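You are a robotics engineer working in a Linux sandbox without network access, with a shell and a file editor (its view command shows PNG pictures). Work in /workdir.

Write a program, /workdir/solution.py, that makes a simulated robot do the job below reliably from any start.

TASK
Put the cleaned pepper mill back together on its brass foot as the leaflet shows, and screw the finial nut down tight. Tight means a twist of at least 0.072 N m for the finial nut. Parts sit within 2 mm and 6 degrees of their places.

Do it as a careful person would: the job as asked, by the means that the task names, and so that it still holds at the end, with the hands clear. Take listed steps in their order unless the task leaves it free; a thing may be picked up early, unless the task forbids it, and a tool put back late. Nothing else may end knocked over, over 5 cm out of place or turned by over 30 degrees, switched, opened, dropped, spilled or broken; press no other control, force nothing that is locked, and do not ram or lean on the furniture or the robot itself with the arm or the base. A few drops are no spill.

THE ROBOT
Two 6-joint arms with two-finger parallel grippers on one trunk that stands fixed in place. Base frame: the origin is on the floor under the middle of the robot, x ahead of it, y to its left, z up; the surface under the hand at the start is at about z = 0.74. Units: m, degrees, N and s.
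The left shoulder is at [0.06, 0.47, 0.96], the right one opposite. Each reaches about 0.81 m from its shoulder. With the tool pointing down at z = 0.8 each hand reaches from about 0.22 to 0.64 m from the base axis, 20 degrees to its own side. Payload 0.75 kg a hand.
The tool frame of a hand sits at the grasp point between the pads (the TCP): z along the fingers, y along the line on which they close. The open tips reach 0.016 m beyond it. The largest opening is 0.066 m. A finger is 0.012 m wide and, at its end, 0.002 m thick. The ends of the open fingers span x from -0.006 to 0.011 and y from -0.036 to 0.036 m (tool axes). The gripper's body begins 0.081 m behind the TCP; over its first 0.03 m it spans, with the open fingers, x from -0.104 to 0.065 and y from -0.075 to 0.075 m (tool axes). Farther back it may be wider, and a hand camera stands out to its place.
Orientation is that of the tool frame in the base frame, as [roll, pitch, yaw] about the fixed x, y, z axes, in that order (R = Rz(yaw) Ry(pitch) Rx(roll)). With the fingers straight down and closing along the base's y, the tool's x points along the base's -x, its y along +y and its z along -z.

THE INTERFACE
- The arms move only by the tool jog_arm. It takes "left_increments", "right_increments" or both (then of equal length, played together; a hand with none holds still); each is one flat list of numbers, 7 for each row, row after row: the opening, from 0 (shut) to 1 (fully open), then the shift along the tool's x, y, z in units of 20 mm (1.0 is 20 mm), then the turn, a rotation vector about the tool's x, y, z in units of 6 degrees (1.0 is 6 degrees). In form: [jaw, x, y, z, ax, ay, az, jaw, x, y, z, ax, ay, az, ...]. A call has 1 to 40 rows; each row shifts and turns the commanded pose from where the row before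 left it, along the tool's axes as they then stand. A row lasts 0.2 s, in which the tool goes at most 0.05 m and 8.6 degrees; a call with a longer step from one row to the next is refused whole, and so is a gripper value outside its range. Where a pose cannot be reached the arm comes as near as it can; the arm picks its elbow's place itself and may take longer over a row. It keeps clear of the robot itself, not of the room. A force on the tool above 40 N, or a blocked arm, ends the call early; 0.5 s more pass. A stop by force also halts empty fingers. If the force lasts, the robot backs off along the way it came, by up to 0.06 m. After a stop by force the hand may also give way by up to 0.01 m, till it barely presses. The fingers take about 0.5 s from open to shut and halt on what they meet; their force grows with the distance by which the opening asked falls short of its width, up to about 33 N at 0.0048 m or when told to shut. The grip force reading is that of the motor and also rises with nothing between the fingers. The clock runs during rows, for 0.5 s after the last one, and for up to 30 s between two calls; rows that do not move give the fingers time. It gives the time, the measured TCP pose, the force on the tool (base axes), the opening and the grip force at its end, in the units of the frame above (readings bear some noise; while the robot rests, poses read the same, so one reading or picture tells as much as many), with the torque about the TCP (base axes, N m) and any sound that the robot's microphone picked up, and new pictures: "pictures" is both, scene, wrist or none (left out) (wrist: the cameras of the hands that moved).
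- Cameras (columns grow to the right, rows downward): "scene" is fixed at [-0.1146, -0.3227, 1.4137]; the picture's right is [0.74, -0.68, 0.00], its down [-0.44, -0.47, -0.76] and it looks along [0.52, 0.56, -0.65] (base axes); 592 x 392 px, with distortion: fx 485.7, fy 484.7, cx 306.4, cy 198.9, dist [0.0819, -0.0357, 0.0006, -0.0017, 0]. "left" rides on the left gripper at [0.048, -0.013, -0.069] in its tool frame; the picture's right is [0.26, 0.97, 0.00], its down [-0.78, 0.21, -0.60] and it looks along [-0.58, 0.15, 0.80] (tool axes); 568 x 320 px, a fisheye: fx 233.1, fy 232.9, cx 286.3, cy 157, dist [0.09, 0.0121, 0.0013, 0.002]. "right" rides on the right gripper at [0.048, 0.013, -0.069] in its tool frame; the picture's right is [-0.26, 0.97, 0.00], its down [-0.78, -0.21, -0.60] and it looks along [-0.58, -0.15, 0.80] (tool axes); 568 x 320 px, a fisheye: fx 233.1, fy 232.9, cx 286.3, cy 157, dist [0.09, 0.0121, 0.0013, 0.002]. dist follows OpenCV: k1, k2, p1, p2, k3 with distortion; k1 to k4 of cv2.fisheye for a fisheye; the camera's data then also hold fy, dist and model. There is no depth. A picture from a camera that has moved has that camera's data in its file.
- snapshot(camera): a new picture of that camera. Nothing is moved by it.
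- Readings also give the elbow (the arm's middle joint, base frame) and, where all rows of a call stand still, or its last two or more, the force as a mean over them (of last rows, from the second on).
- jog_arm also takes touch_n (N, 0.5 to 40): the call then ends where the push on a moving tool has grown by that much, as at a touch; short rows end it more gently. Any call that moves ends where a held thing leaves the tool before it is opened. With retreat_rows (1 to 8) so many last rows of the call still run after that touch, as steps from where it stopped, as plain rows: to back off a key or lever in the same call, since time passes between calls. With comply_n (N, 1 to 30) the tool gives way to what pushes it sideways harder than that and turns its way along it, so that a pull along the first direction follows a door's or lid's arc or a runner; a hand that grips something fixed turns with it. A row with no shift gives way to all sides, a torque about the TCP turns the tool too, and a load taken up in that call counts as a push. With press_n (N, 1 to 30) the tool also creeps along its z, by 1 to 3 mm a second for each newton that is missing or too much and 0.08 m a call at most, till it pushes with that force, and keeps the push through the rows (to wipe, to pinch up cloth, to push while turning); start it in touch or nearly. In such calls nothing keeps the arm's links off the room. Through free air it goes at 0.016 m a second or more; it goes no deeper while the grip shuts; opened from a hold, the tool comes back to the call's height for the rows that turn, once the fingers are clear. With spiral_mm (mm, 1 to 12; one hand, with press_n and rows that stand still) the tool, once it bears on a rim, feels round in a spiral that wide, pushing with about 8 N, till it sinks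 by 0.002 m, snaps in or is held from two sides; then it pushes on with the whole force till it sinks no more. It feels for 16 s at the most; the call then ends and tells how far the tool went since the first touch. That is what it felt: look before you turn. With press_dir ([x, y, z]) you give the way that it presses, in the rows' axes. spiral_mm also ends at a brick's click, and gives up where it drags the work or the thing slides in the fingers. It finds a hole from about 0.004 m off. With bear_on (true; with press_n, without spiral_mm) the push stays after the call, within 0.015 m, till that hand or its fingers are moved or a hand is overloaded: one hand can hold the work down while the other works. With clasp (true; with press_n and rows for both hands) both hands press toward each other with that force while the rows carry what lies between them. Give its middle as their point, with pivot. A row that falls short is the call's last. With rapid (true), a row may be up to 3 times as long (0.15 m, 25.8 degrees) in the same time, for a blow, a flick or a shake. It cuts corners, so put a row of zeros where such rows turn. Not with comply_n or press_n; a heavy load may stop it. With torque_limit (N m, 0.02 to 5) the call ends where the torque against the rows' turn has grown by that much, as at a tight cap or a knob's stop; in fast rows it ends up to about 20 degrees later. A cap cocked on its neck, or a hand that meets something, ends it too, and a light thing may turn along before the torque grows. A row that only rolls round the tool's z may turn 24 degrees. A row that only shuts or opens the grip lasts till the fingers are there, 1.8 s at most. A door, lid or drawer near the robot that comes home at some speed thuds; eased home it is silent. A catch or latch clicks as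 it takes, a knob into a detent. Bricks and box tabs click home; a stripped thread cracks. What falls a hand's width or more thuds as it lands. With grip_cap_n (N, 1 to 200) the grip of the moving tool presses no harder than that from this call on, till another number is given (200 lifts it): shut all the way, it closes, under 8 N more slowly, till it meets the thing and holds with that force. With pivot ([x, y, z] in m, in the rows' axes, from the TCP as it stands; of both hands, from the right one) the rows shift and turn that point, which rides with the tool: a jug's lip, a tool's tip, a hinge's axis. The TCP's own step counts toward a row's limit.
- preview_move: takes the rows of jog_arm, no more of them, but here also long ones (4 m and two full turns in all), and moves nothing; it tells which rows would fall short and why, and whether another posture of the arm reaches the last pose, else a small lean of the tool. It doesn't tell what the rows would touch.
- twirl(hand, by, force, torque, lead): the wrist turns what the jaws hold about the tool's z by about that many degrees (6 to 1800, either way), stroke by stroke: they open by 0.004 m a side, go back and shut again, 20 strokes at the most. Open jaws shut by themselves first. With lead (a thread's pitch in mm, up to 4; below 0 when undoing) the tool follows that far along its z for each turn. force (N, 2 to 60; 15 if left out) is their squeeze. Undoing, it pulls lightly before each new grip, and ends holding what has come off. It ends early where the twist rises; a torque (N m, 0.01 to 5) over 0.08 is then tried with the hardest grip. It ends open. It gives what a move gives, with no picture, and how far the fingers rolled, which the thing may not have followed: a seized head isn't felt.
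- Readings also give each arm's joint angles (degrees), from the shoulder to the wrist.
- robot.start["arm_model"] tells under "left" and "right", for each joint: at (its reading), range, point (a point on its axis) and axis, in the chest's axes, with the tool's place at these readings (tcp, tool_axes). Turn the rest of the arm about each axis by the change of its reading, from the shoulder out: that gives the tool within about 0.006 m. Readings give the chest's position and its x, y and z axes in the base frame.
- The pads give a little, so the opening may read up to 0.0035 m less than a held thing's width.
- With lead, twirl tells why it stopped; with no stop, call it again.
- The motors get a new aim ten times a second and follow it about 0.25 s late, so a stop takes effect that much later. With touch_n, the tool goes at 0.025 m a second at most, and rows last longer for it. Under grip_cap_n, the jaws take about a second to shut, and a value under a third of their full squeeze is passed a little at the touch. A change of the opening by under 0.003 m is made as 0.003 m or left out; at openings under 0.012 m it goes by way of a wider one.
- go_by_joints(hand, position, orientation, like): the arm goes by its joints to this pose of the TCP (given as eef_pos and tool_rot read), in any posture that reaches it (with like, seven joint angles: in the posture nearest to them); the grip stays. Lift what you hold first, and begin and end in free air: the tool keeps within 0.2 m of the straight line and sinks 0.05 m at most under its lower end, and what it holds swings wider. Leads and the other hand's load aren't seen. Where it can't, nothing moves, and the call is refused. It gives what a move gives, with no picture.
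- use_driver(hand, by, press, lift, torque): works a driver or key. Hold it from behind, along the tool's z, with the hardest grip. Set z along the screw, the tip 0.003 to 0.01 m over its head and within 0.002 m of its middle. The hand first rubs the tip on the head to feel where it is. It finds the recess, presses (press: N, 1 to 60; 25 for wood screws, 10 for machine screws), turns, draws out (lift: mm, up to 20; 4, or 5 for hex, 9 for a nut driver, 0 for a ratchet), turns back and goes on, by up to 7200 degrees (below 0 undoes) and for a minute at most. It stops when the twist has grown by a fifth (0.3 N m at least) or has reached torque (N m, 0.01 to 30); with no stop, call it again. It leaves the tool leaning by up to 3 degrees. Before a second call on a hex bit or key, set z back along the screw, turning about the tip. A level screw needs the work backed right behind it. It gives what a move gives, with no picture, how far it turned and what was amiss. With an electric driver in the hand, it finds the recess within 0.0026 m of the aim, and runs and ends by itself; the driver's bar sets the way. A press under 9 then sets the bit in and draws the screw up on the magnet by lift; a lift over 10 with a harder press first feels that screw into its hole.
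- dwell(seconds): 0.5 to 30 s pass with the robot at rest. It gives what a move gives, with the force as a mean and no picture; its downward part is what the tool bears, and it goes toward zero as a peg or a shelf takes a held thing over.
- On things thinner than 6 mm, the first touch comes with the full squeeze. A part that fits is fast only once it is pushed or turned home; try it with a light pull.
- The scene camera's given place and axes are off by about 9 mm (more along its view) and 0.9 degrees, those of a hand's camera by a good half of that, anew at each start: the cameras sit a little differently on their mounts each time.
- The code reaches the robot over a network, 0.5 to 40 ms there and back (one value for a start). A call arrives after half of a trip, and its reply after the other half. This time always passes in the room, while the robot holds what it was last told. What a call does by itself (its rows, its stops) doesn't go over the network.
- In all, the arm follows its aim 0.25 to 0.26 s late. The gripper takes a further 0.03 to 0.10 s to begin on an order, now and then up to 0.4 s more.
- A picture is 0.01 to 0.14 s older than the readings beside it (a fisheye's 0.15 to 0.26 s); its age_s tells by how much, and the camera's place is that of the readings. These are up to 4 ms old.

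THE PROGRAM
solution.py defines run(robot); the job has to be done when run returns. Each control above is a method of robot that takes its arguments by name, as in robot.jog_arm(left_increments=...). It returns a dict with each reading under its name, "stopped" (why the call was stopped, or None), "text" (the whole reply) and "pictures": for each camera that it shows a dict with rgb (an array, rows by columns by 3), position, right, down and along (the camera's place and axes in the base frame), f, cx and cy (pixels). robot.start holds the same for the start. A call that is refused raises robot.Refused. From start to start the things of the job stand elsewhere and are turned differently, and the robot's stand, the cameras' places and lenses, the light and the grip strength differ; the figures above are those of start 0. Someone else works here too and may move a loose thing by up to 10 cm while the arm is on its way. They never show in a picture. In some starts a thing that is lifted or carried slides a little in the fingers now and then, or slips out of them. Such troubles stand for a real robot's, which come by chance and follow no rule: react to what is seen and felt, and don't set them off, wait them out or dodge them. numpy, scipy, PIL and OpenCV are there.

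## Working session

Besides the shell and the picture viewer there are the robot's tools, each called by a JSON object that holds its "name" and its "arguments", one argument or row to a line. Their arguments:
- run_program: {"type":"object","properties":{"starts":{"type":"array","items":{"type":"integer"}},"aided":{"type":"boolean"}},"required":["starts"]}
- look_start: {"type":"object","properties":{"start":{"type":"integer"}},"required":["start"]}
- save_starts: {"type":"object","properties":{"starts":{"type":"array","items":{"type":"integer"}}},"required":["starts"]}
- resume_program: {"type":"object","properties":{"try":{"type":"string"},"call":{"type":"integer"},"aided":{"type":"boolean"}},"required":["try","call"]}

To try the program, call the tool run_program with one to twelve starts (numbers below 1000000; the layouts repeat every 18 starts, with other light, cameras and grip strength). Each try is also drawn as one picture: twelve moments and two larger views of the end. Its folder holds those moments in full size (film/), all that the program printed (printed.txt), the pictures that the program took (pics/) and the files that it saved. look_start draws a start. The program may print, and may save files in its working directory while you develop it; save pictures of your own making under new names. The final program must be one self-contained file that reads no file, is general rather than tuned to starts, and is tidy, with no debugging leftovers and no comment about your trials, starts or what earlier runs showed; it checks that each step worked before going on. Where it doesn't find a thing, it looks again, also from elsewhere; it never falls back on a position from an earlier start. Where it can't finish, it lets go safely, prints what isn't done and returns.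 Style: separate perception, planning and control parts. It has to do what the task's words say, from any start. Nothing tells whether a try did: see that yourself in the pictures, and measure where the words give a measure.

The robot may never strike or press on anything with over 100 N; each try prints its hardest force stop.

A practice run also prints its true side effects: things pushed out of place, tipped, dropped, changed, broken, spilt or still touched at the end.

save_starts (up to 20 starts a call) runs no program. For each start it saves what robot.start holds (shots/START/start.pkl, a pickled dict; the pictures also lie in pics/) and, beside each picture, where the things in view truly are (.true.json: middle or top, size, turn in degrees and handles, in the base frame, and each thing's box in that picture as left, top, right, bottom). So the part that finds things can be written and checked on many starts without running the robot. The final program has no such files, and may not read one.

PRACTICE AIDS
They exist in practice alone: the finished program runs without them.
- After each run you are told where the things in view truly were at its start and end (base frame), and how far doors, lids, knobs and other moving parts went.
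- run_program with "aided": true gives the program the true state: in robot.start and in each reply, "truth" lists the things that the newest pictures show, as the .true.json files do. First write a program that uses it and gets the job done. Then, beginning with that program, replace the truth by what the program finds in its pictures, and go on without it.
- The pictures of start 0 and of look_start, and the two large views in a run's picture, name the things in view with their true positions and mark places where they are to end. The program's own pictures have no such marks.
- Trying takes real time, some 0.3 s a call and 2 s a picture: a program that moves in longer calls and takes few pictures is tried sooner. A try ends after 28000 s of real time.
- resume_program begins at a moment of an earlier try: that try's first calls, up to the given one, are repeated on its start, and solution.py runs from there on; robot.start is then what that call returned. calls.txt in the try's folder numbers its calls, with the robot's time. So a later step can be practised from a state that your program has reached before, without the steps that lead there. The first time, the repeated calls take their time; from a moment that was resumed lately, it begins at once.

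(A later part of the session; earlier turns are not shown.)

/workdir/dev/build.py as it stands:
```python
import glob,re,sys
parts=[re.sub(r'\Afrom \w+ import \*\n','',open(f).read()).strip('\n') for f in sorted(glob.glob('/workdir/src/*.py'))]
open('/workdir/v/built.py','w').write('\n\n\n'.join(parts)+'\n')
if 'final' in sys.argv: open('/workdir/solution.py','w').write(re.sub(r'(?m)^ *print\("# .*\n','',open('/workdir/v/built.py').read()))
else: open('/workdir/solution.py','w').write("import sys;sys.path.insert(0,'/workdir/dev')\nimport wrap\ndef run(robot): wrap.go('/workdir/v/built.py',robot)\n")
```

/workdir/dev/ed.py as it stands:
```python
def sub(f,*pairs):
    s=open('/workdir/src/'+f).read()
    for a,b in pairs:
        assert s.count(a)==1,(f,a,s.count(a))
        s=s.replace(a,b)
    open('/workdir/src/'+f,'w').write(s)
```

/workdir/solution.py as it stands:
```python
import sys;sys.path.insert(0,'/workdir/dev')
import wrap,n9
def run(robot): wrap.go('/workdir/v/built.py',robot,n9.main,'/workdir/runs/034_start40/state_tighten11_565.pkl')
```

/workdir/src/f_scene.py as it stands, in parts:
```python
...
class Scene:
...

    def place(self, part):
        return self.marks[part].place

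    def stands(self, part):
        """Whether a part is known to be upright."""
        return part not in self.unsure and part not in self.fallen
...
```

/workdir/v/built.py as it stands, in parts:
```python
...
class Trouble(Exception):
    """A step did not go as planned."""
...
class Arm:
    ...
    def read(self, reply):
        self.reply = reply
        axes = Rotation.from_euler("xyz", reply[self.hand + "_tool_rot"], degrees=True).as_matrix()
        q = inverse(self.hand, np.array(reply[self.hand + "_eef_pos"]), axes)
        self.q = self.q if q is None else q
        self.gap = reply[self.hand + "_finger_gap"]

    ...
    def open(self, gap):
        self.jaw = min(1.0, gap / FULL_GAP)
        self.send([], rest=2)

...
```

```bash
cd /workdir; cat src/g_planning.py
```

```text
from f_scene import *
# =====================================================================
# Planning: how to stand at a part, which way to go, where to build
# =====================================================================

TRAVEL_HEIGHT = 0.96
LOWEST_ON_SHAFT = 0.802         # with the tool any lower, the shaft would meet the gripper's body
TRUNK = 0.178                   # x of the robot's front, which overhangs the table
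PAD_MIDDLE = 4 * MM             # tool x
PLAY = 18 * MM                  # by which the fingers open wider than a part
TILTS = (0, 10, -10, 20, -20, 30, -30, 40)      # degrees by which a hand may lean to reach a part
PARKING = {"left": np.array([0.33, 0.50, 1.04]), "right": np.array([0.33, -0.47, 1.04])}

# Boxes round the gripper's rail, motor, wrist and camera: low and high corners in tool axes (mm).
GRIPPER_BOXES = np.array([[(-24, -80, -105), (24, 80, -76)], [(-118, -24, -142), (-60, 24, -92)],
                          [(-60, -28, -200), (28, 28, -100)], [(24, -28, -100), (65, 28, -55)]]) * MM


@dataclass
class Stance:
    """How a hand stands to take a part or to let it go."""

    hand: str
    point: np.ndarray
    axes: np.ndarray
    spot: np.ndarray        # middle of the part's underside, in tool axes
    gap: float              # of the open fingers
    room: float = 0.0       # least distance between the gripper and other things
    merit: float = 0.0


def opening(width, play=PLAY):
    return min(FULL_GAP, max(width, 0.014) + play)


@functools.lru_cache
def gripper_boxes(gap):
    boxes = list(GRIPPER_BOXES)
    for front, back in itertools.pairwise(np.array([16, 8, -2, -14, -28, -44, -76]) * MM):
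        taper = min(1, (FINGER_END - back) / 0.06)
        low, high = (-2 * MM - 0.026 * taper, gap / 2, back), (0.01 + 0.018 * taper, gap / 2 + 3 * MM + 0.027 * taper, front)
        boxes += [(low, high), np.sort(np.array([low, high]) * [1, -1, 1], axis=0)]
    return np.array(boxes)


def room(obstacles, boxes, poses):
    """Least distance, up to 0.05 m, between points and boxes that ride on the tool through the poses."""
    least = 0.05
    for point, axes in poses:
        local = (obstacles - point) @ axes
        local = local[((local > boxes[:, 0].min(0) - least) & (local < boxes[:, 1].max(0) + least)).all(1), None]
        least = np.maximum(boxes[:, 0] - local, local - boxes[:, 1]).max(2).min(initial=least)
    return least


def headroom(point, axes):
    """How far the gripper's body is above the table."""
    return point[2] + (GRIPPER_BOXES * axes[2]).min(1).sum(1).min() - TABLE


def upright_tilt(fallen, axes):
    """The tilt at which a tool holds a part upright that it has taken, with these axes, as it lay."""
    x, _, z = axes.T @ fallen.axes[:, 2]
    return wrap(math.atan2(-x, -z), math.pi if fallen.part.two_sided else 2 * math.pi)


class Planner:
    def __init__(self, scene, models):
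        self.scene, self.models = scene, models
        self.failures = []      # stances that have been tried and not carried through

    # ----- obstacles and reach

    def obstacles(self, without=None, mill=None, built=None):
        """Points on all that a gripper must keep clear of; the mill may be thought of elsewhere or further built."""
        scene = self.scene
        front, middle = scene.leaflet
        z, y = grid(np.arange(0, scene.LEAFLET_HEIGHT + 0.01, 0.01), np.linspace(-0.5, 0.5, 43) * (scene.LEAFLET_WIDTH + 0.02)).T
        points = [np.c_[front + scene.LEAFLET_LEAN * z, middle + y, TABLE + z],
                  grid([TRUNK], np.arange(-0.5, 0.6, 0.012), [0.772, 0.804, 0.836])]
        points += [cylinder(at_height(SHOULDER[hand], 0.83), 0.055, 0.17) for hand in HANDS]
        for part, mark in scene.marks.items():
            if part is not without and part not in PARTS[1:built or 0]:
                points += scene.solids(part, mill if part is FOOT and mill is not None else mark.place, built=built)
        return np.concatenate(points)

    def above(self, hand, point, axes):
        """Where the tool gets to the travelling height: straight above the point or, at a stretch, further in."""
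        model = self.models[hand]
        bearing, distance = model.polar(point)
        for inward in np.arange(0, 0.2, 0.01):
            top = model.from_polar(bearing, distance - inward, max(point[2], TRAVEL_HEIGHT))
            if model.joints(top, axes, 2 * DEG) is not None:
                return top
        return None

    def way_up(self, hand, point, axes, clear=0.05):
        """Corners of the way from a point straight up by `clear` and on to the travelling height; None if out of reach."""
        corners = [point, point + UP * clear]
        if any(self.models[hand].joints(corner, axes, 3 * DEG) is None for corner in corners):
            return None
        top = self.above(hand, corners[1], axes)
        return None if top is None else corners + [top]

    def way_out(self, hand, point, axes):
        """Corners of a way up from wherever the tool has stopped."""
        for clear in (TABLE + SHAFT_TOP + 0.07 - point[2], 0.05, 0.02, 0):
            corner = point + UP * max(clear, 0)
            top = self.above(hand, corner, axes)
            if top is not None and (clear == 0 or self.models[hand].joints(corner, axes) is not None):
                return [corner, top]
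        raise Trouble("the %s arm finds no way up" % hand)

    def builds(self, hand, place):
        """Whether a hand can put parts on a mill at this place."""
        model = self.models[hand]
        axes = tool_axes(model.polar(place)[0])
        return model.polar(place)[1] > 0.28 and model.joints(at_height(place, TRAVEL_HEIGHT), axes, 5 * DEG) is not None

    def builders(self):
        return [hand for hand in HANDS if FOOT in self.scene.marks and self.builds(hand, self.scene.place(FOOT))]

    # ----- stances

    def stance(self, hand, place, choices, obstacles):
        """The best of some (axes, spot, gap) for standing at a place; None if none is in reach."""
        model, best = self.models[hand], None
        bearing, distance = model.polar(place)
        apart = np.hypot(*(obstacles - place)[:, :2].T)
        for axes, spot, gap in choices:
            way, (yaw, tilt) = self.way_up(hand, place - axes @ spot, axes), yaw_and_tilt(axes)
            if way is None or abs(wrap(yaw - bearing)) > 167 * DEG:
                continue
            points = [*np.linspace(way[0], way[1], 3), *np.linspace(way[1], way[2], 5)[1:]]
            free = room(obstacles[apart < 0.22 + 0.1 * abs(tilt)], gripper_boxes(gap), [(point, axes) for point in points])
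            if abs(tilt) > 31 * DEG:
                forearm = model.forearm(model.joints(way[0], axes))
                free = min(free, headroom(way[0], axes), cdist(forearm, obstacles).min() - 0.04, forearm[0, 0] - TRUNK - 0.04)
            failed = sum(norm(s.point - way[0]) < 0.02 and norm(s.axes - axes) < 0.4 for s in self.failures)
            merit = (min(free, 0.008) + 0.3 * min(free, 0.02) - 1.2 * MM * abs(wrap(yaw - bearing)) - 0.008 * abs(tilt)
                     - 0.03 * max(0, distance - 0.5) - 0.004 * failed)
            if best is None or merit > best.merit:
                best = Stance(hand, way[0], axes, spot, gap, free, merit)
        return best

    def yaws(self, hand, place):
        return self.models[hand].polar(place)[0] + np.arange(-165, 166, 15) * DEG

    def grasp(self, part, place, hands, tilts=(0,), obstacles=None, play=PLAY):
        """The best stance for taking a part from a place; None if there is no safe one."""
        obstacles = self.obstacles(without=part) if obstacles is None else obstacles
        body, stances = self.scene.body(part), []
        for hand, tilt in itertools.product(hands, np.array(tilts) * DEG):
            end = np.array([1 * MM if part is NUT and not tilt else PAD_MIDDLE + 6 * MM * math.sin(tilt), 0, FINGER_END])
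            spot = end - tool_axes(0, tilt).T @ UP * (body.lowest_grip + 1 * MM * abs(math.sin(tilt)))
            spans = [(axes, body.span(axes[:, 1])) for axes in (tool_axes(yaw, tilt) for yaw in self.yaws(hand, place))]
            choices = [(axes, spot, opening(span, play)) for axes, span in spans if span < FULL_GAP - 6 * MM]
            stances.append(self.stance(hand, place, choices, obstacles))
        return max((s for s in stances if s and s.room > play / 6), key=lambda s: s.merit, default=None)

    def any_grasp(self, part):
        """A stance that gets a part out of an awkward place."""
        for play in (PLAY, PLAY / 2):
            stance = self.grasp(part, self.scene.place(part), HANDS, TILTS, play=play)
            if stance:
                return stance
        raise Trouble("no hand can get at the %s" % part.name)

    def fallen_grasp(self, fallen):
        """A stance for taking a fallen part across its waist, leaning so that the hand can then turn it upright; or None."""
        place, obstacles, stances = self.scene.place(fallen.part), self.obstacles(without=fallen.part), []
        for hand, tilt in itertools.product(HANDS, np.array([-45, -35, -25, -12, 0, 12, 25, 35, 45]) * DEG):
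            depth = np.clip((fallen.grip[2] - 1.5 * MM - 5 * MM * abs(math.sin(tilt))) / math.cos(tilt), 2 * MM, 10 * MM)
            for yaw in self.yaws(hand, place)[::2] if fallen.inverted else fallen.heading + np.array([0, math.pi]):
                axes = tool_axes(yaw, tilt)
                spot = np.array([PAD_MIDDLE, 0, FINGER_END - depth]) - axes.T @ fallen.grip
                stance = self.stance(hand, place, [(axes, spot, opening(fallen.width))], obstacles)
                if stance and stance.room > 3 * MM:
                    stances.append(replace(stance, merit=stance.merit - 0.05 * abs(upright_tilt(fallen, axes) - 10 * DEG)))
        return max(stances, key=lambda stance: stance.merit, default=None)

    def righting(self, fallen, held):
        """A stance that lets a fallen part go as near to upright as the hand can turn it, and as low as it can."""
        part, upright, waist = fallen.part, upright_tilt(fallen, held.axes), held.spot + held.axes.T @ fallen.grip
        options = []
        for tilt in {np.clip(upright, -limit, limit) for limit in np.arange(30, 91, 5) * DEG}:
            axes, level = tool_axes(0, tilt), Fallen(part, abs(upright - tilt), 0).grip[2]
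            drop = max(0, 0.012 - headroom(UP * (TABLE + level) - axes @ waist, axes))
            options.append((abs(upright - tilt) / DEG + 0.5 * drop / MM, tilt, waist - axes.T @ UP * (level + drop)))
        obstacles = self.obstacles(without=part)
        for _, tilt, spot in sorted(options, key=lambda option: option[0]):
            for place in self.roomy_places(part, [held.hand], held.point, 0.1)[:25]:
                choices = [(tool_axes(yaw, tilt), spot, held.gap) for yaw in self.yaws(held.hand, place)]
                stance = self.stance(held.hand, place, choices, obstacles)
                if stance and stance.room > 0.01:
                    return stance
        raise Trouble("there is no room to stand the %s up" % part.name)

    def setting(self, part, place, held):
        """The best stance for setting a part down as it is held; None if there is no safe one."""
        tilt = yaw_and_tilt(held.axes)[1]
        choices = [(tool_axes(yaw, tilt), held.spot, held.gap) for yaw in self.yaws(held.hand, place)]
        best = self.stance(held.hand, place, choices, self.obstacles(without=part))
        return best if best and best.room > 5 * MM else None

    def threading(self, hand, part, spot, turns=range(-105, 106, 15)):
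        """The tool's pose for a look at the mill past a held part, turned to leave room for putting the part on."""
        place, boxes = self.scene.place(FOOT), gripper_boxes(opening(part.width))
        obstacles, bearing = self.obstacles(without=FOOT), self.models[hand].polar(place)[0]
        lowest = at_height(place, max(LOWEST_ON_SHAFT, TABLE + part.seat + spot[2]))
        twists = np.linspace(-60, 60, 7) * DEG if part.keyed else [0]
        for aside in np.array([1, 0.5, 0]) * part.radius:
            poses = [(place + UP * (SHAFT_TOP + 0.022) - axes @ (spot + [aside, 0, 0]), axes)
                     for axes in (tool_axes(bearing + turn * DEG) for turn in sorted(turns, key=abs))]
            poses = [pose for pose in poses if self.way_up(hand, *pose, clear=0)]
            if poses:
                return max(poses, key=lambda pose: min(0.02, room(obstacles, boxes, [(lowest, rot_z(t) @ pose[1]) for t in twists])))
        raise Trouble("the mill is out of the %s arm's reach" % hand)

    def views(self, hand, place, aside, height):
        """Poses, so far aside of a place and above it, from which a hand's camera sees it from different sides."""
        bearing, obstacles, poses = self.models[hand].polar(place)[0], self.obstacles(), []
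        for turn in (0, 110, -110, 55, -55, 160, -160):
            choice = tool_axes(bearing + turn * DEG), np.array([-aside, 0, height]), FULL_GAP
            stance = self.stance(hand, place, [choice], obstacles)
            if stance and stance.room > 0.012:
                poses.append((stance.point, stance.axes))
        return poses

    # ----- places

    def lookouts(self, near):
        """Places spread over the mat, the nearest first."""
        places = grid(*[np.arange(low + 0.06, high, 0.1) for low, high in WORK_AREA.T], [TABLE])
        return sorted((place for place in places if self.scene.margin(place) > 0), key=lambda place: norm(place - near))

    def open_places(self, part, spacing=0.02):
        """Places on the mat where a part could stand, and how far each is from the nearest other thing."""
        scene = self.scene
        places = grid(*[np.arange(low, high, spacing) for low, high in WORK_AREA.T], [TABLE])
        places = places[[scene.margin(place) > part.radius + 0.02 for place in places]]
        apart = [np.linalg.norm(places - mark.place, axis=1) - other.radius - part.radius - 0.03 * (other is FOOT)
                 for other, mark in scene.marks.items() if other is not part]
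        return places, np.min(apart, axis=0, initial=1)

    def foot_move(self):
        """A stance for taking the foot and the place to build at; None if the foot's own place serves best."""
        scene, here = self.scene, self.scene.place(FOOT)
        takers = {part: {hand for hand in HANDS if self.grasp(part, mark.place, [hand], obstacles=self.obstacles(part, here + UP))}
                  for part, mark in scene.marks.items() if part is not FOOT}

        def cost(place):
            hands = {hand for hand in HANDS if self.builds(hand, place)}
            beside_leaflet = abs(place[1] - scene.leaflet[1]) > scene.LEAFLET_WIDTH / 2 + 0.14
            if not hands or place[0] < 0.24 or place[0] > scene.leaflet[0] - 0.06 and not beside_leaflet:
                return math.inf
            crowding = sum(max(0, 0.085 + part.radius - norm(scene.place(part) - place)) for part in takers) / 0.03
            stretch = sum(max(0, self.models[hand].polar(place)[1] - 0.48) for hand in hands) / 0.3
            return sum(not hands & able for able in takers.values()) + crowding + stretch + 2.5 * (place is not here)

        places, apart = self.open_places(FOOT, 0.01)
        stances = [self.grasp(FOOT, here, [hand], TILTS) for hand in HANDS]
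        stances = sorted(filter(None, stances), key=lambda stance: -stance.merit)
        for site in sorted([here, *places[apart > 0.02]], key=cost):
            if cost(site) == math.inf:
                break
            if site is here:
                return None
            for stance in stances:
                setting = self.builds(stance.hand, site) and self.setting(FOOT, site, stance)
                if setting and setting.room > 0.012:
                    return stance, site
        raise Trouble("there is no place to build at")

    def roomy_places(self, part, hands, near, enough):
        """Open places for a part, first those with `enough` room that lie well within the reach of one of the hands."""
        places, apart = self.open_places(part)

        def merit(index):
            distance = min(self.models[hand].polar(places[index])[1] for hand in hands)
            return (min(apart[index], self.scene.margin(places[index]), enough) - 0.3 * max(0, distance - 0.48, 0.3 - distance)
                    - 0.02 * norm(places[index] - near))

        return places[sorted(np.flatnonzero(apart > 0.015), key=merit, reverse=True)]

    def handover(self, part, held):
        """A stance that sets a held part down where a building hand can take it well."""
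        builders = self.builders() or HANDS
        for place in self.roomy_places(part, builders, held.point, 0.04 if self.scene.stands(part) else 0.1):
            setting = self.models[held.hand].polar(place)[1] < 0.56 and self.setting(part, place, held)
            again = setting and self.grasp(part, place, builders)
            if again and again.room > 6 * MM:
                return setting
        raise Trouble("there is no room for the %s" % part.name)

    # ----- ways

    def route(self, hand, start, start_axes, goal, axes, load=None):
        """Poses that lead up to the travelling height, round the shoulder and down to the goal.

        load: corners of a box round what is carried, in tool axes
        """
        model, boxes = self.models[hand], gripper_boxes(FULL_GAP)
        if load is not None:
            boxes = np.concatenate([boxes, [load]])
        tops = self.above(hand, start, start_axes), self.above(hand, goal, axes)
        if tops[0] is None or tops[1] is None:
            raise Trouble("a place is out of the %s arm's reach" % hand)
        ends = []
        for top, (yaw, tilt) in zip(tops, map(yaw_and_tilt, (start_axes, axes))):
            bearing, distance = model.polar(top)
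            ends.append(np.array([bearing, distance, top[2], wrap(yaw - bearing), tilt]))
        obstacles, ways = self.obstacles(), []
        for tilted, limit in [(1, 1.0), (1, 0.45), (1, 0.35), (0, 0.42)]:
            corners = [ends[0], *[np.minimum(end, [9, limit, 9, 9, 9]) * [1, 1, 1, 1, tilted] for end in ends], ends[1]]
            steps = np.concatenate([np.linspace(a, b, 10) for a, b in itertools.pairwise(corners)])
            poses = [(model.from_polar(*step[:3]), tool_axes(step[0] + step[3], step[4])) for step in steps]
            path = [model.joints(*pose) for pose in poses]
            if all(q is not None for q in path) and np.abs(np.diff(path, axis=0)).max() < 90 * DEG:
                ways.append((min(0.02, room(obstacles, boxes, poses)), tilted, limit, poses))
        if not ways:
            raise Trouble("no way is open to the %s arm" % hand)
        return max(ways)[-1] + [(goal, axes)]
```

```bash
cd /workdir/dev; python - <<'E'
from ed import sub
sub('f_scene.py',('''    def place(self, part):
        return self.marks[part].place
''','''    def place(self, part):
        if part not in self.marks:
            raise Trouble("the place of the %s isn't known" % part.name)
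        return self.marks[part].place
'''))
E
cd ..; python dev/build.py final; awk 'length>128{print FILENAME": "FNR": "length": "$0}' src/*.py; awk 'length>120' solution.py | wc -l; python - <<'E'
import ast,re,collections
s=open('/workdir/solution.py').read();t=ast.parse(s)
words=collections.Counter(re.findall(r'\w+',s))
for n in ast.walk(t):
    names=[]
    if isinstance(n,(ast.FunctionDef,ast.ClassDef)): names=[n.name]+([a.arg for a in n.args.args] if isinstance(n,ast.FunctionDef) else [])
    elif isinstance(n,ast.Name) and isinstance(n.ctx,ast.Store): names=[n.id]
    elif isinstance(n,ast.Attribute) and isinstance(n.ctx,ast.Store): names=[n.attr]
    elif isinstance(n,ast.alias): names=[n.name]
    for x in names:
        if words[x]<2: print('unused',x,n.lineno)
for f in ast.walk(t):
    if isinstance(f,ast.FunctionDef):
        st={n.id for n in ast.walk(f) if isinstance(n,ast.Name) and isinstance(n.ctx,ast.Store)}|{a.arg for a in f.args.args}
        ld={n.id for n in ast.walk(f) if isinstance(n,ast.Name) and isinstance(n.ctx,ast.Load)}
        if st-ld-{'_','self'}: print(f.name,st-ld)
E
grep -n "print(" solution.py; head -12 solution.py
```

```text
src/b_parts.py: 85: 137:         return [self] + [Fallen(self, tilt * DEG, heading * DEG) for tilt in self.tilts for heading in (headings if tilt < 180 else [0])]
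src/b_parts.py: 128: 130:     Part("cone burr", "dark", 12, 5, 21.2, 5.5, [90, 110, 180], [(3.6, 0), (11, 0), (10.4, 8), (7.5, 17), (3.6, 17)], keyed=True),
src/b_parts.py: 141: 130:          [(4.5, 12), (10, 12), (10, 1), (21, 1), (21, 0), (26.8, 0), (28.4, 4), (27.1, 18), (22.3, 26.4), (13, 31), (4.5, 31.5)]),
src/d_measure.py: 49: 139:             inside, outside = (sample(self.picture.redness, pixels + step * self.outward[self.outermost][::every]) for step in (-1.5, 1.5))
src/d_measure.py: 99: 131:     """Match blobs to pairs of a part and a shape by colour, size and edges; gives (score, part, fit), each part and place once."""
src/d_measure.py: 111: 130:         if score > 0 and all(part is not p and norm(fit.place - f.place) > part.radius + p.radius - 5 * MM for _, p, f in chosen):
src/d_measure.py: 147: 129:             total = total + np.clip(sample(green, pixels - 2 * outward) - sample(green, pixels + 2 * outward), -0.3, 0.4).mean(1)
src/g_planning.py: 78: 129:         z, y = grid(np.arange(0, scene.LEAFLET_HEIGHT + 0.01, 0.01), np.linspace(-0.5, 0.5, 43) * (scene.LEAFLET_WIDTH + 0.02)).T
src/g_planning.py: 217: 133:                 return max(poses, key=lambda pose: min(0.02, room(obstacles, boxes, [(lowest, rot_z(t) @ pose[1]) for t in twists])))
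src/g_planning.py: 249: 131:         takers = {part: {hand for hand in HANDS if self.grasp(part, mark.place, [hand], obstacles=self.obstacles(part, here + UP))}
src/h_arm.py: 114: 132:         lead = sag + np.array([0, 1, 1, 0, 0, 0]) * friction + np.array([0, reach, reach - elbow, 0, 0, 0]) * force / self.STIFFNESS
src/j_job.py: 150: 134:             twists = np.linspace(0, roll + twist * DEG - arm.q[5], 14) if at_square else 4 * DEG * np.sin(np.arange(13) * math.pi / 4)
49
unused rot_x 33
unused numpy 9
span {'direction'}
1697:            print("The mill is together and its nut is tight.")
1711:                print("Trying again, since %s." % trouble)
1722:        print("Giving up, since %s. Not done: %s." % (trouble, ", ".join(undone) or "clear the hands away"))
import contextlib
import copy
import functools
import itertools
import math
from dataclasses import dataclass, replace

import cv2
import numpy as np
from scipy.spatial.distance import cdist
from scipy.spatial.transform import Rotation
```

```bash
cd /workdir; cp -r src bak/src_055; awk 'length>120{print FILENAME":"FNR":"$0}' src/*.py
```

```text
src/a_geometry.py:69:    """Fingers down and closing level, the camera's side turned away from `yaw`, the fingers swung toward it by `tilt`."""
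src/b_parts.py:42:                faces = [n[0] * (away * np.cos(angles - heading) - r) + n[1] * (eye[2] - z) > 0 for n in (normal, before)]
src/b_parts.py:85:        return [self] + [Fallen(self, tilt * DEG, heading * DEG) for tilt in self.tilts for heading in (headings if tilt < 180 else [0])]
src/b_parts.py:107:        self.lowest_grip, self.thinnest = max(self.grip[2] - 8 * MM, 2 * MM), min(self.width, 2 * self.slimmest - 6 * MM)
src/b_parts.py:120:# How each material's logarithmic colour differs from the mat's (red over green, green over blue, light), and its spread.
src/b_parts.py:122:             "dark": ((0.025, -0.03, -0.53), (0.03, 0.03, 0.17)), "bright": ((0.085, -0.07, -0.03), (0.035, 0.03, 0.23))}
src/b_parts.py:128:    Part("cone burr", "dark", 12, 5, 21.2, 5.5, [90, 110, 180], [(3.6, 0), (11, 0), (10.4, 8), (7.5, 17), (3.6, 17)], keyed=True),
src/b_parts.py:129:    Part("ring burr", "dark", 12, 4.5, 31.1, 6.6, [90], [(12.5, 0), (15.7, 0), (15.7, 13.4), (12.5, 13.4)], two_sided=True),
src/b_parts.py:131:    Part("shaft guide", "bright", 45, 2.5, 36.1, 3.9, [90], [(4.6, 0), (18.5, 0), (18.5, 7.7), (4.6, 7.7)], two_sided=True),
src/b_parts.py:133:         [(19.4, 0), (27.7, 0), (28.1, 10.7), (25.9, 21.3), (24.6, 31.7), (25.3, 41.5), (23, 41.7), (23, 47.4), (19.4, 47.4)]),
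src/b_parts.py:141:         [(4.5, 12), (10, 12), (10, 1), (21, 1), (21, 0), (26.8, 0), (28.4, 4), (27.1, 18), (22.3, 26.4), (13, 31), (4.5, 31.5)]),
src/b_parts.py:150:FOOT_AND_SHAFT = Shape([FOOT.outline, np.array([(0, 12), (3.5, 12), (3.5, 121), (2.5, 122), (2.5, 134), (0, 134)]) * MM])
src/b_parts.py:156:    return Shape([part.outline + [0, part.seat] for part in PARTS[:count]], materials={part.material for part in PARTS[:count]})
src/c_pictures.py:12:FINGER_HULL = np.array([(-0.6, 0, 15.2), (9.1, 0, 15.2), (9.2, 2, 15.2), (15.1, 14.5, -14), (19, 23, -30), (20, 45, -45),
src/c_pictures.py:79:        return local[..., :2] * (angle * np.polyval(self.bend, angle ** 2) / spread)[..., None] * self.focal + self.middle
src/c_pictures.py:108:            cv2.fillConvexPoly(mask, cv2.convexHull(self.project(self.finger(FINGER_HULL, side)).round().astype(np.int32)), 0)
src/d_measure.py:38:        self.outermost = np.array([cv2.pointPolygonTest(hull, tuple(pixel), True) < 0.8 for pixel in pixels[shown]], bool)
src/d_measure.py:49:            inside, outside = (sample(self.picture.redness, pixels + step * self.outward[self.outermost][::every]) for step in (-1.5, 1.5))
src/d_measure.py:89:    """Fit a part along the shaft of the mill, on which the parts before it sit; the fit's place is that of its underside."""
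src/d_measure.py:99:    """Match blobs to pairs of a part and a shape by colour, size and edges; gives (score, part, fit), each part and place once."""
src/d_measure.py:102:        oddness = min(norm((blob.colour - colour) / spread) ** 2 for colour, spread in map(MATERIALS.get, shape.materials))
src/d_measure.py:103:        oddness += (math.log(blob.radius / np.clip(blob.radius, shape.slimmest + 3 * MM, shape.radius + 3 * MM)) / 0.25) ** 2
src/d_measure.py:111:        if score > 0 and all(part is not p and norm(fit.place - f.place) > part.radius + p.radius - 5 * MM for _, p, f in chosen):
src/d_measure.py:117:    """How a part lies near a guess, as several pictures show it: gives a rating, the part or a Fallen, and its place."""
src/d_measure.py:119:        outlines = [outline for outline in (Outline(picture, body.shape, guess) for picture in pictures) if outline.share > 0.3]
src/d_measure.py:147:            total = total + np.clip(sample(green, pixels - 2 * outward) - sample(green, pixels + 2 * outward), -0.3, 0.4).mean(1)
src/f_scene.py:40:        """Points round the convex pieces of a part at a place; the foot bears the mill, which may be thought further built."""
src/f_scene.py:44:        pieces = [(4 * MM, SHAFT_TOP)] + [(piece.radius, piece.seat + piece.height) for piece in PARTS[:built or self.built]]
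src/f_scene.py:92:                               for solid in self.solids(part, place, 1.5 * MM if part in seen else 4 * MM, self.built + 1))
src/g_planning.py:41:        low, high = (-2 * MM - 0.026 * taper, gap / 2, back), (0.01 + 0.018 * taper, gap / 2 + 3 * MM + 0.027 * taper, front)
src/g_planning.py:78:        z, y = grid(np.arange(0, scene.LEAFLET_HEIGHT + 0.01, 0.01), np.linspace(-0.5, 0.5, 43) * (scene.LEAFLET_WIDTH + 0.02)).T
src/g_planning.py:98:        """Corners of the way from a point straight up by `clear` and on to the travelling height; None if out of reach."""
src/g_planning.py:135:            free = room(obstacles[apart < 0.22 + 0.1 * abs(tilt)], gripper_boxes(gap), [(point, axes) for point in points])
src/g_planning.py:138:                free = min(free, headroom(way[0], axes), cdist(forearm, obstacles).min() - 0.04, forearm[0, 0] - TRUNK - 0.04)
src/g_planning.py:154:            end = np.array([1 * MM if part is NUT and not tilt else PAD_MIDDLE + 6 * MM * math.sin(tilt), 0, FINGER_END])
src/g_planning.py:170:        """A stance for taking a fallen part across its waist, leaning so that the hand can then turn it upright; or None."""
src/g_planning.py:173:            depth = np.clip((fallen.grip[2] - 1.5 * MM - 5 * MM * abs(math.sin(tilt))) / math.cos(tilt), 2 * MM, 10 * MM)
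src/g_planning.py:179:                    stances.append(replace(stance, merit=stance.merit - 0.05 * abs(upright_tilt(fallen, axes) - 10 * DEG)))
src/g_planning.py:217:                return max(poses, key=lambda pose: min(0.02, room(obstacles, boxes, [(lowest, rot_z(t) @ pose[1]) for t in twists])))
src/g_planning.py:249:        takers = {part: {hand for hand in HANDS if self.grasp(part, mark.place, [hand], obstacles=self.obstacles(part, here + UP))}
src/g_planning.py:281:            return (min(apart[index], self.scene.margin(places[index]), enough) - 0.3 * max(0, distance - 0.48, 0.3 - distance)
src/h_arm.py:114:        lead = sag + np.array([0, 1, 1, 0, 0, 0]) * friction + np.array([0, reach, reach - elbow, 0, 0, 0]) * force / self.STIFFNESS
src/h_arm.py:143:        lengths = [max(norm(b[0] - a[0]) / step, norm(turn) / (6.5 * DEG), 1e-9) for a, b, turn in zip(poses, poses[1:], turns)]
src/h_arm.py:150:            path.append(self.model.joints(point + (next_point - point) * share, axes @ rotation(turns[leg] * share), -DEG))
src/i_handling.py:240:            if scene.stands(part) and self.hold.hand in planner.builders() and abs(yaw_and_tilt(self.hold.axes)[1]) < 5 * DEG:
src/j_job.py:143:        """Shake the held part, and twist it to each side of a roll of the wrist, till it drops; tells whether it did."""
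src/j_job.py:150:            twists = np.linspace(0, roll + twist * DEG - arm.q[5], 14) if at_square else 4 * DEG * np.sin(np.arange(13) * math.pi / 4)
src/j_job.py:157:        """The height at which a part lies on the shaft; looks from further sides while that seems to be over `highest`."""
src/j_job.py:182:        arm.move([(at_height(place, z) - axes @ spot, axes) for z in (TABLE + SHAFT_TOP + 0.02, place[2] + 0.014)], 0.012, 2)
```

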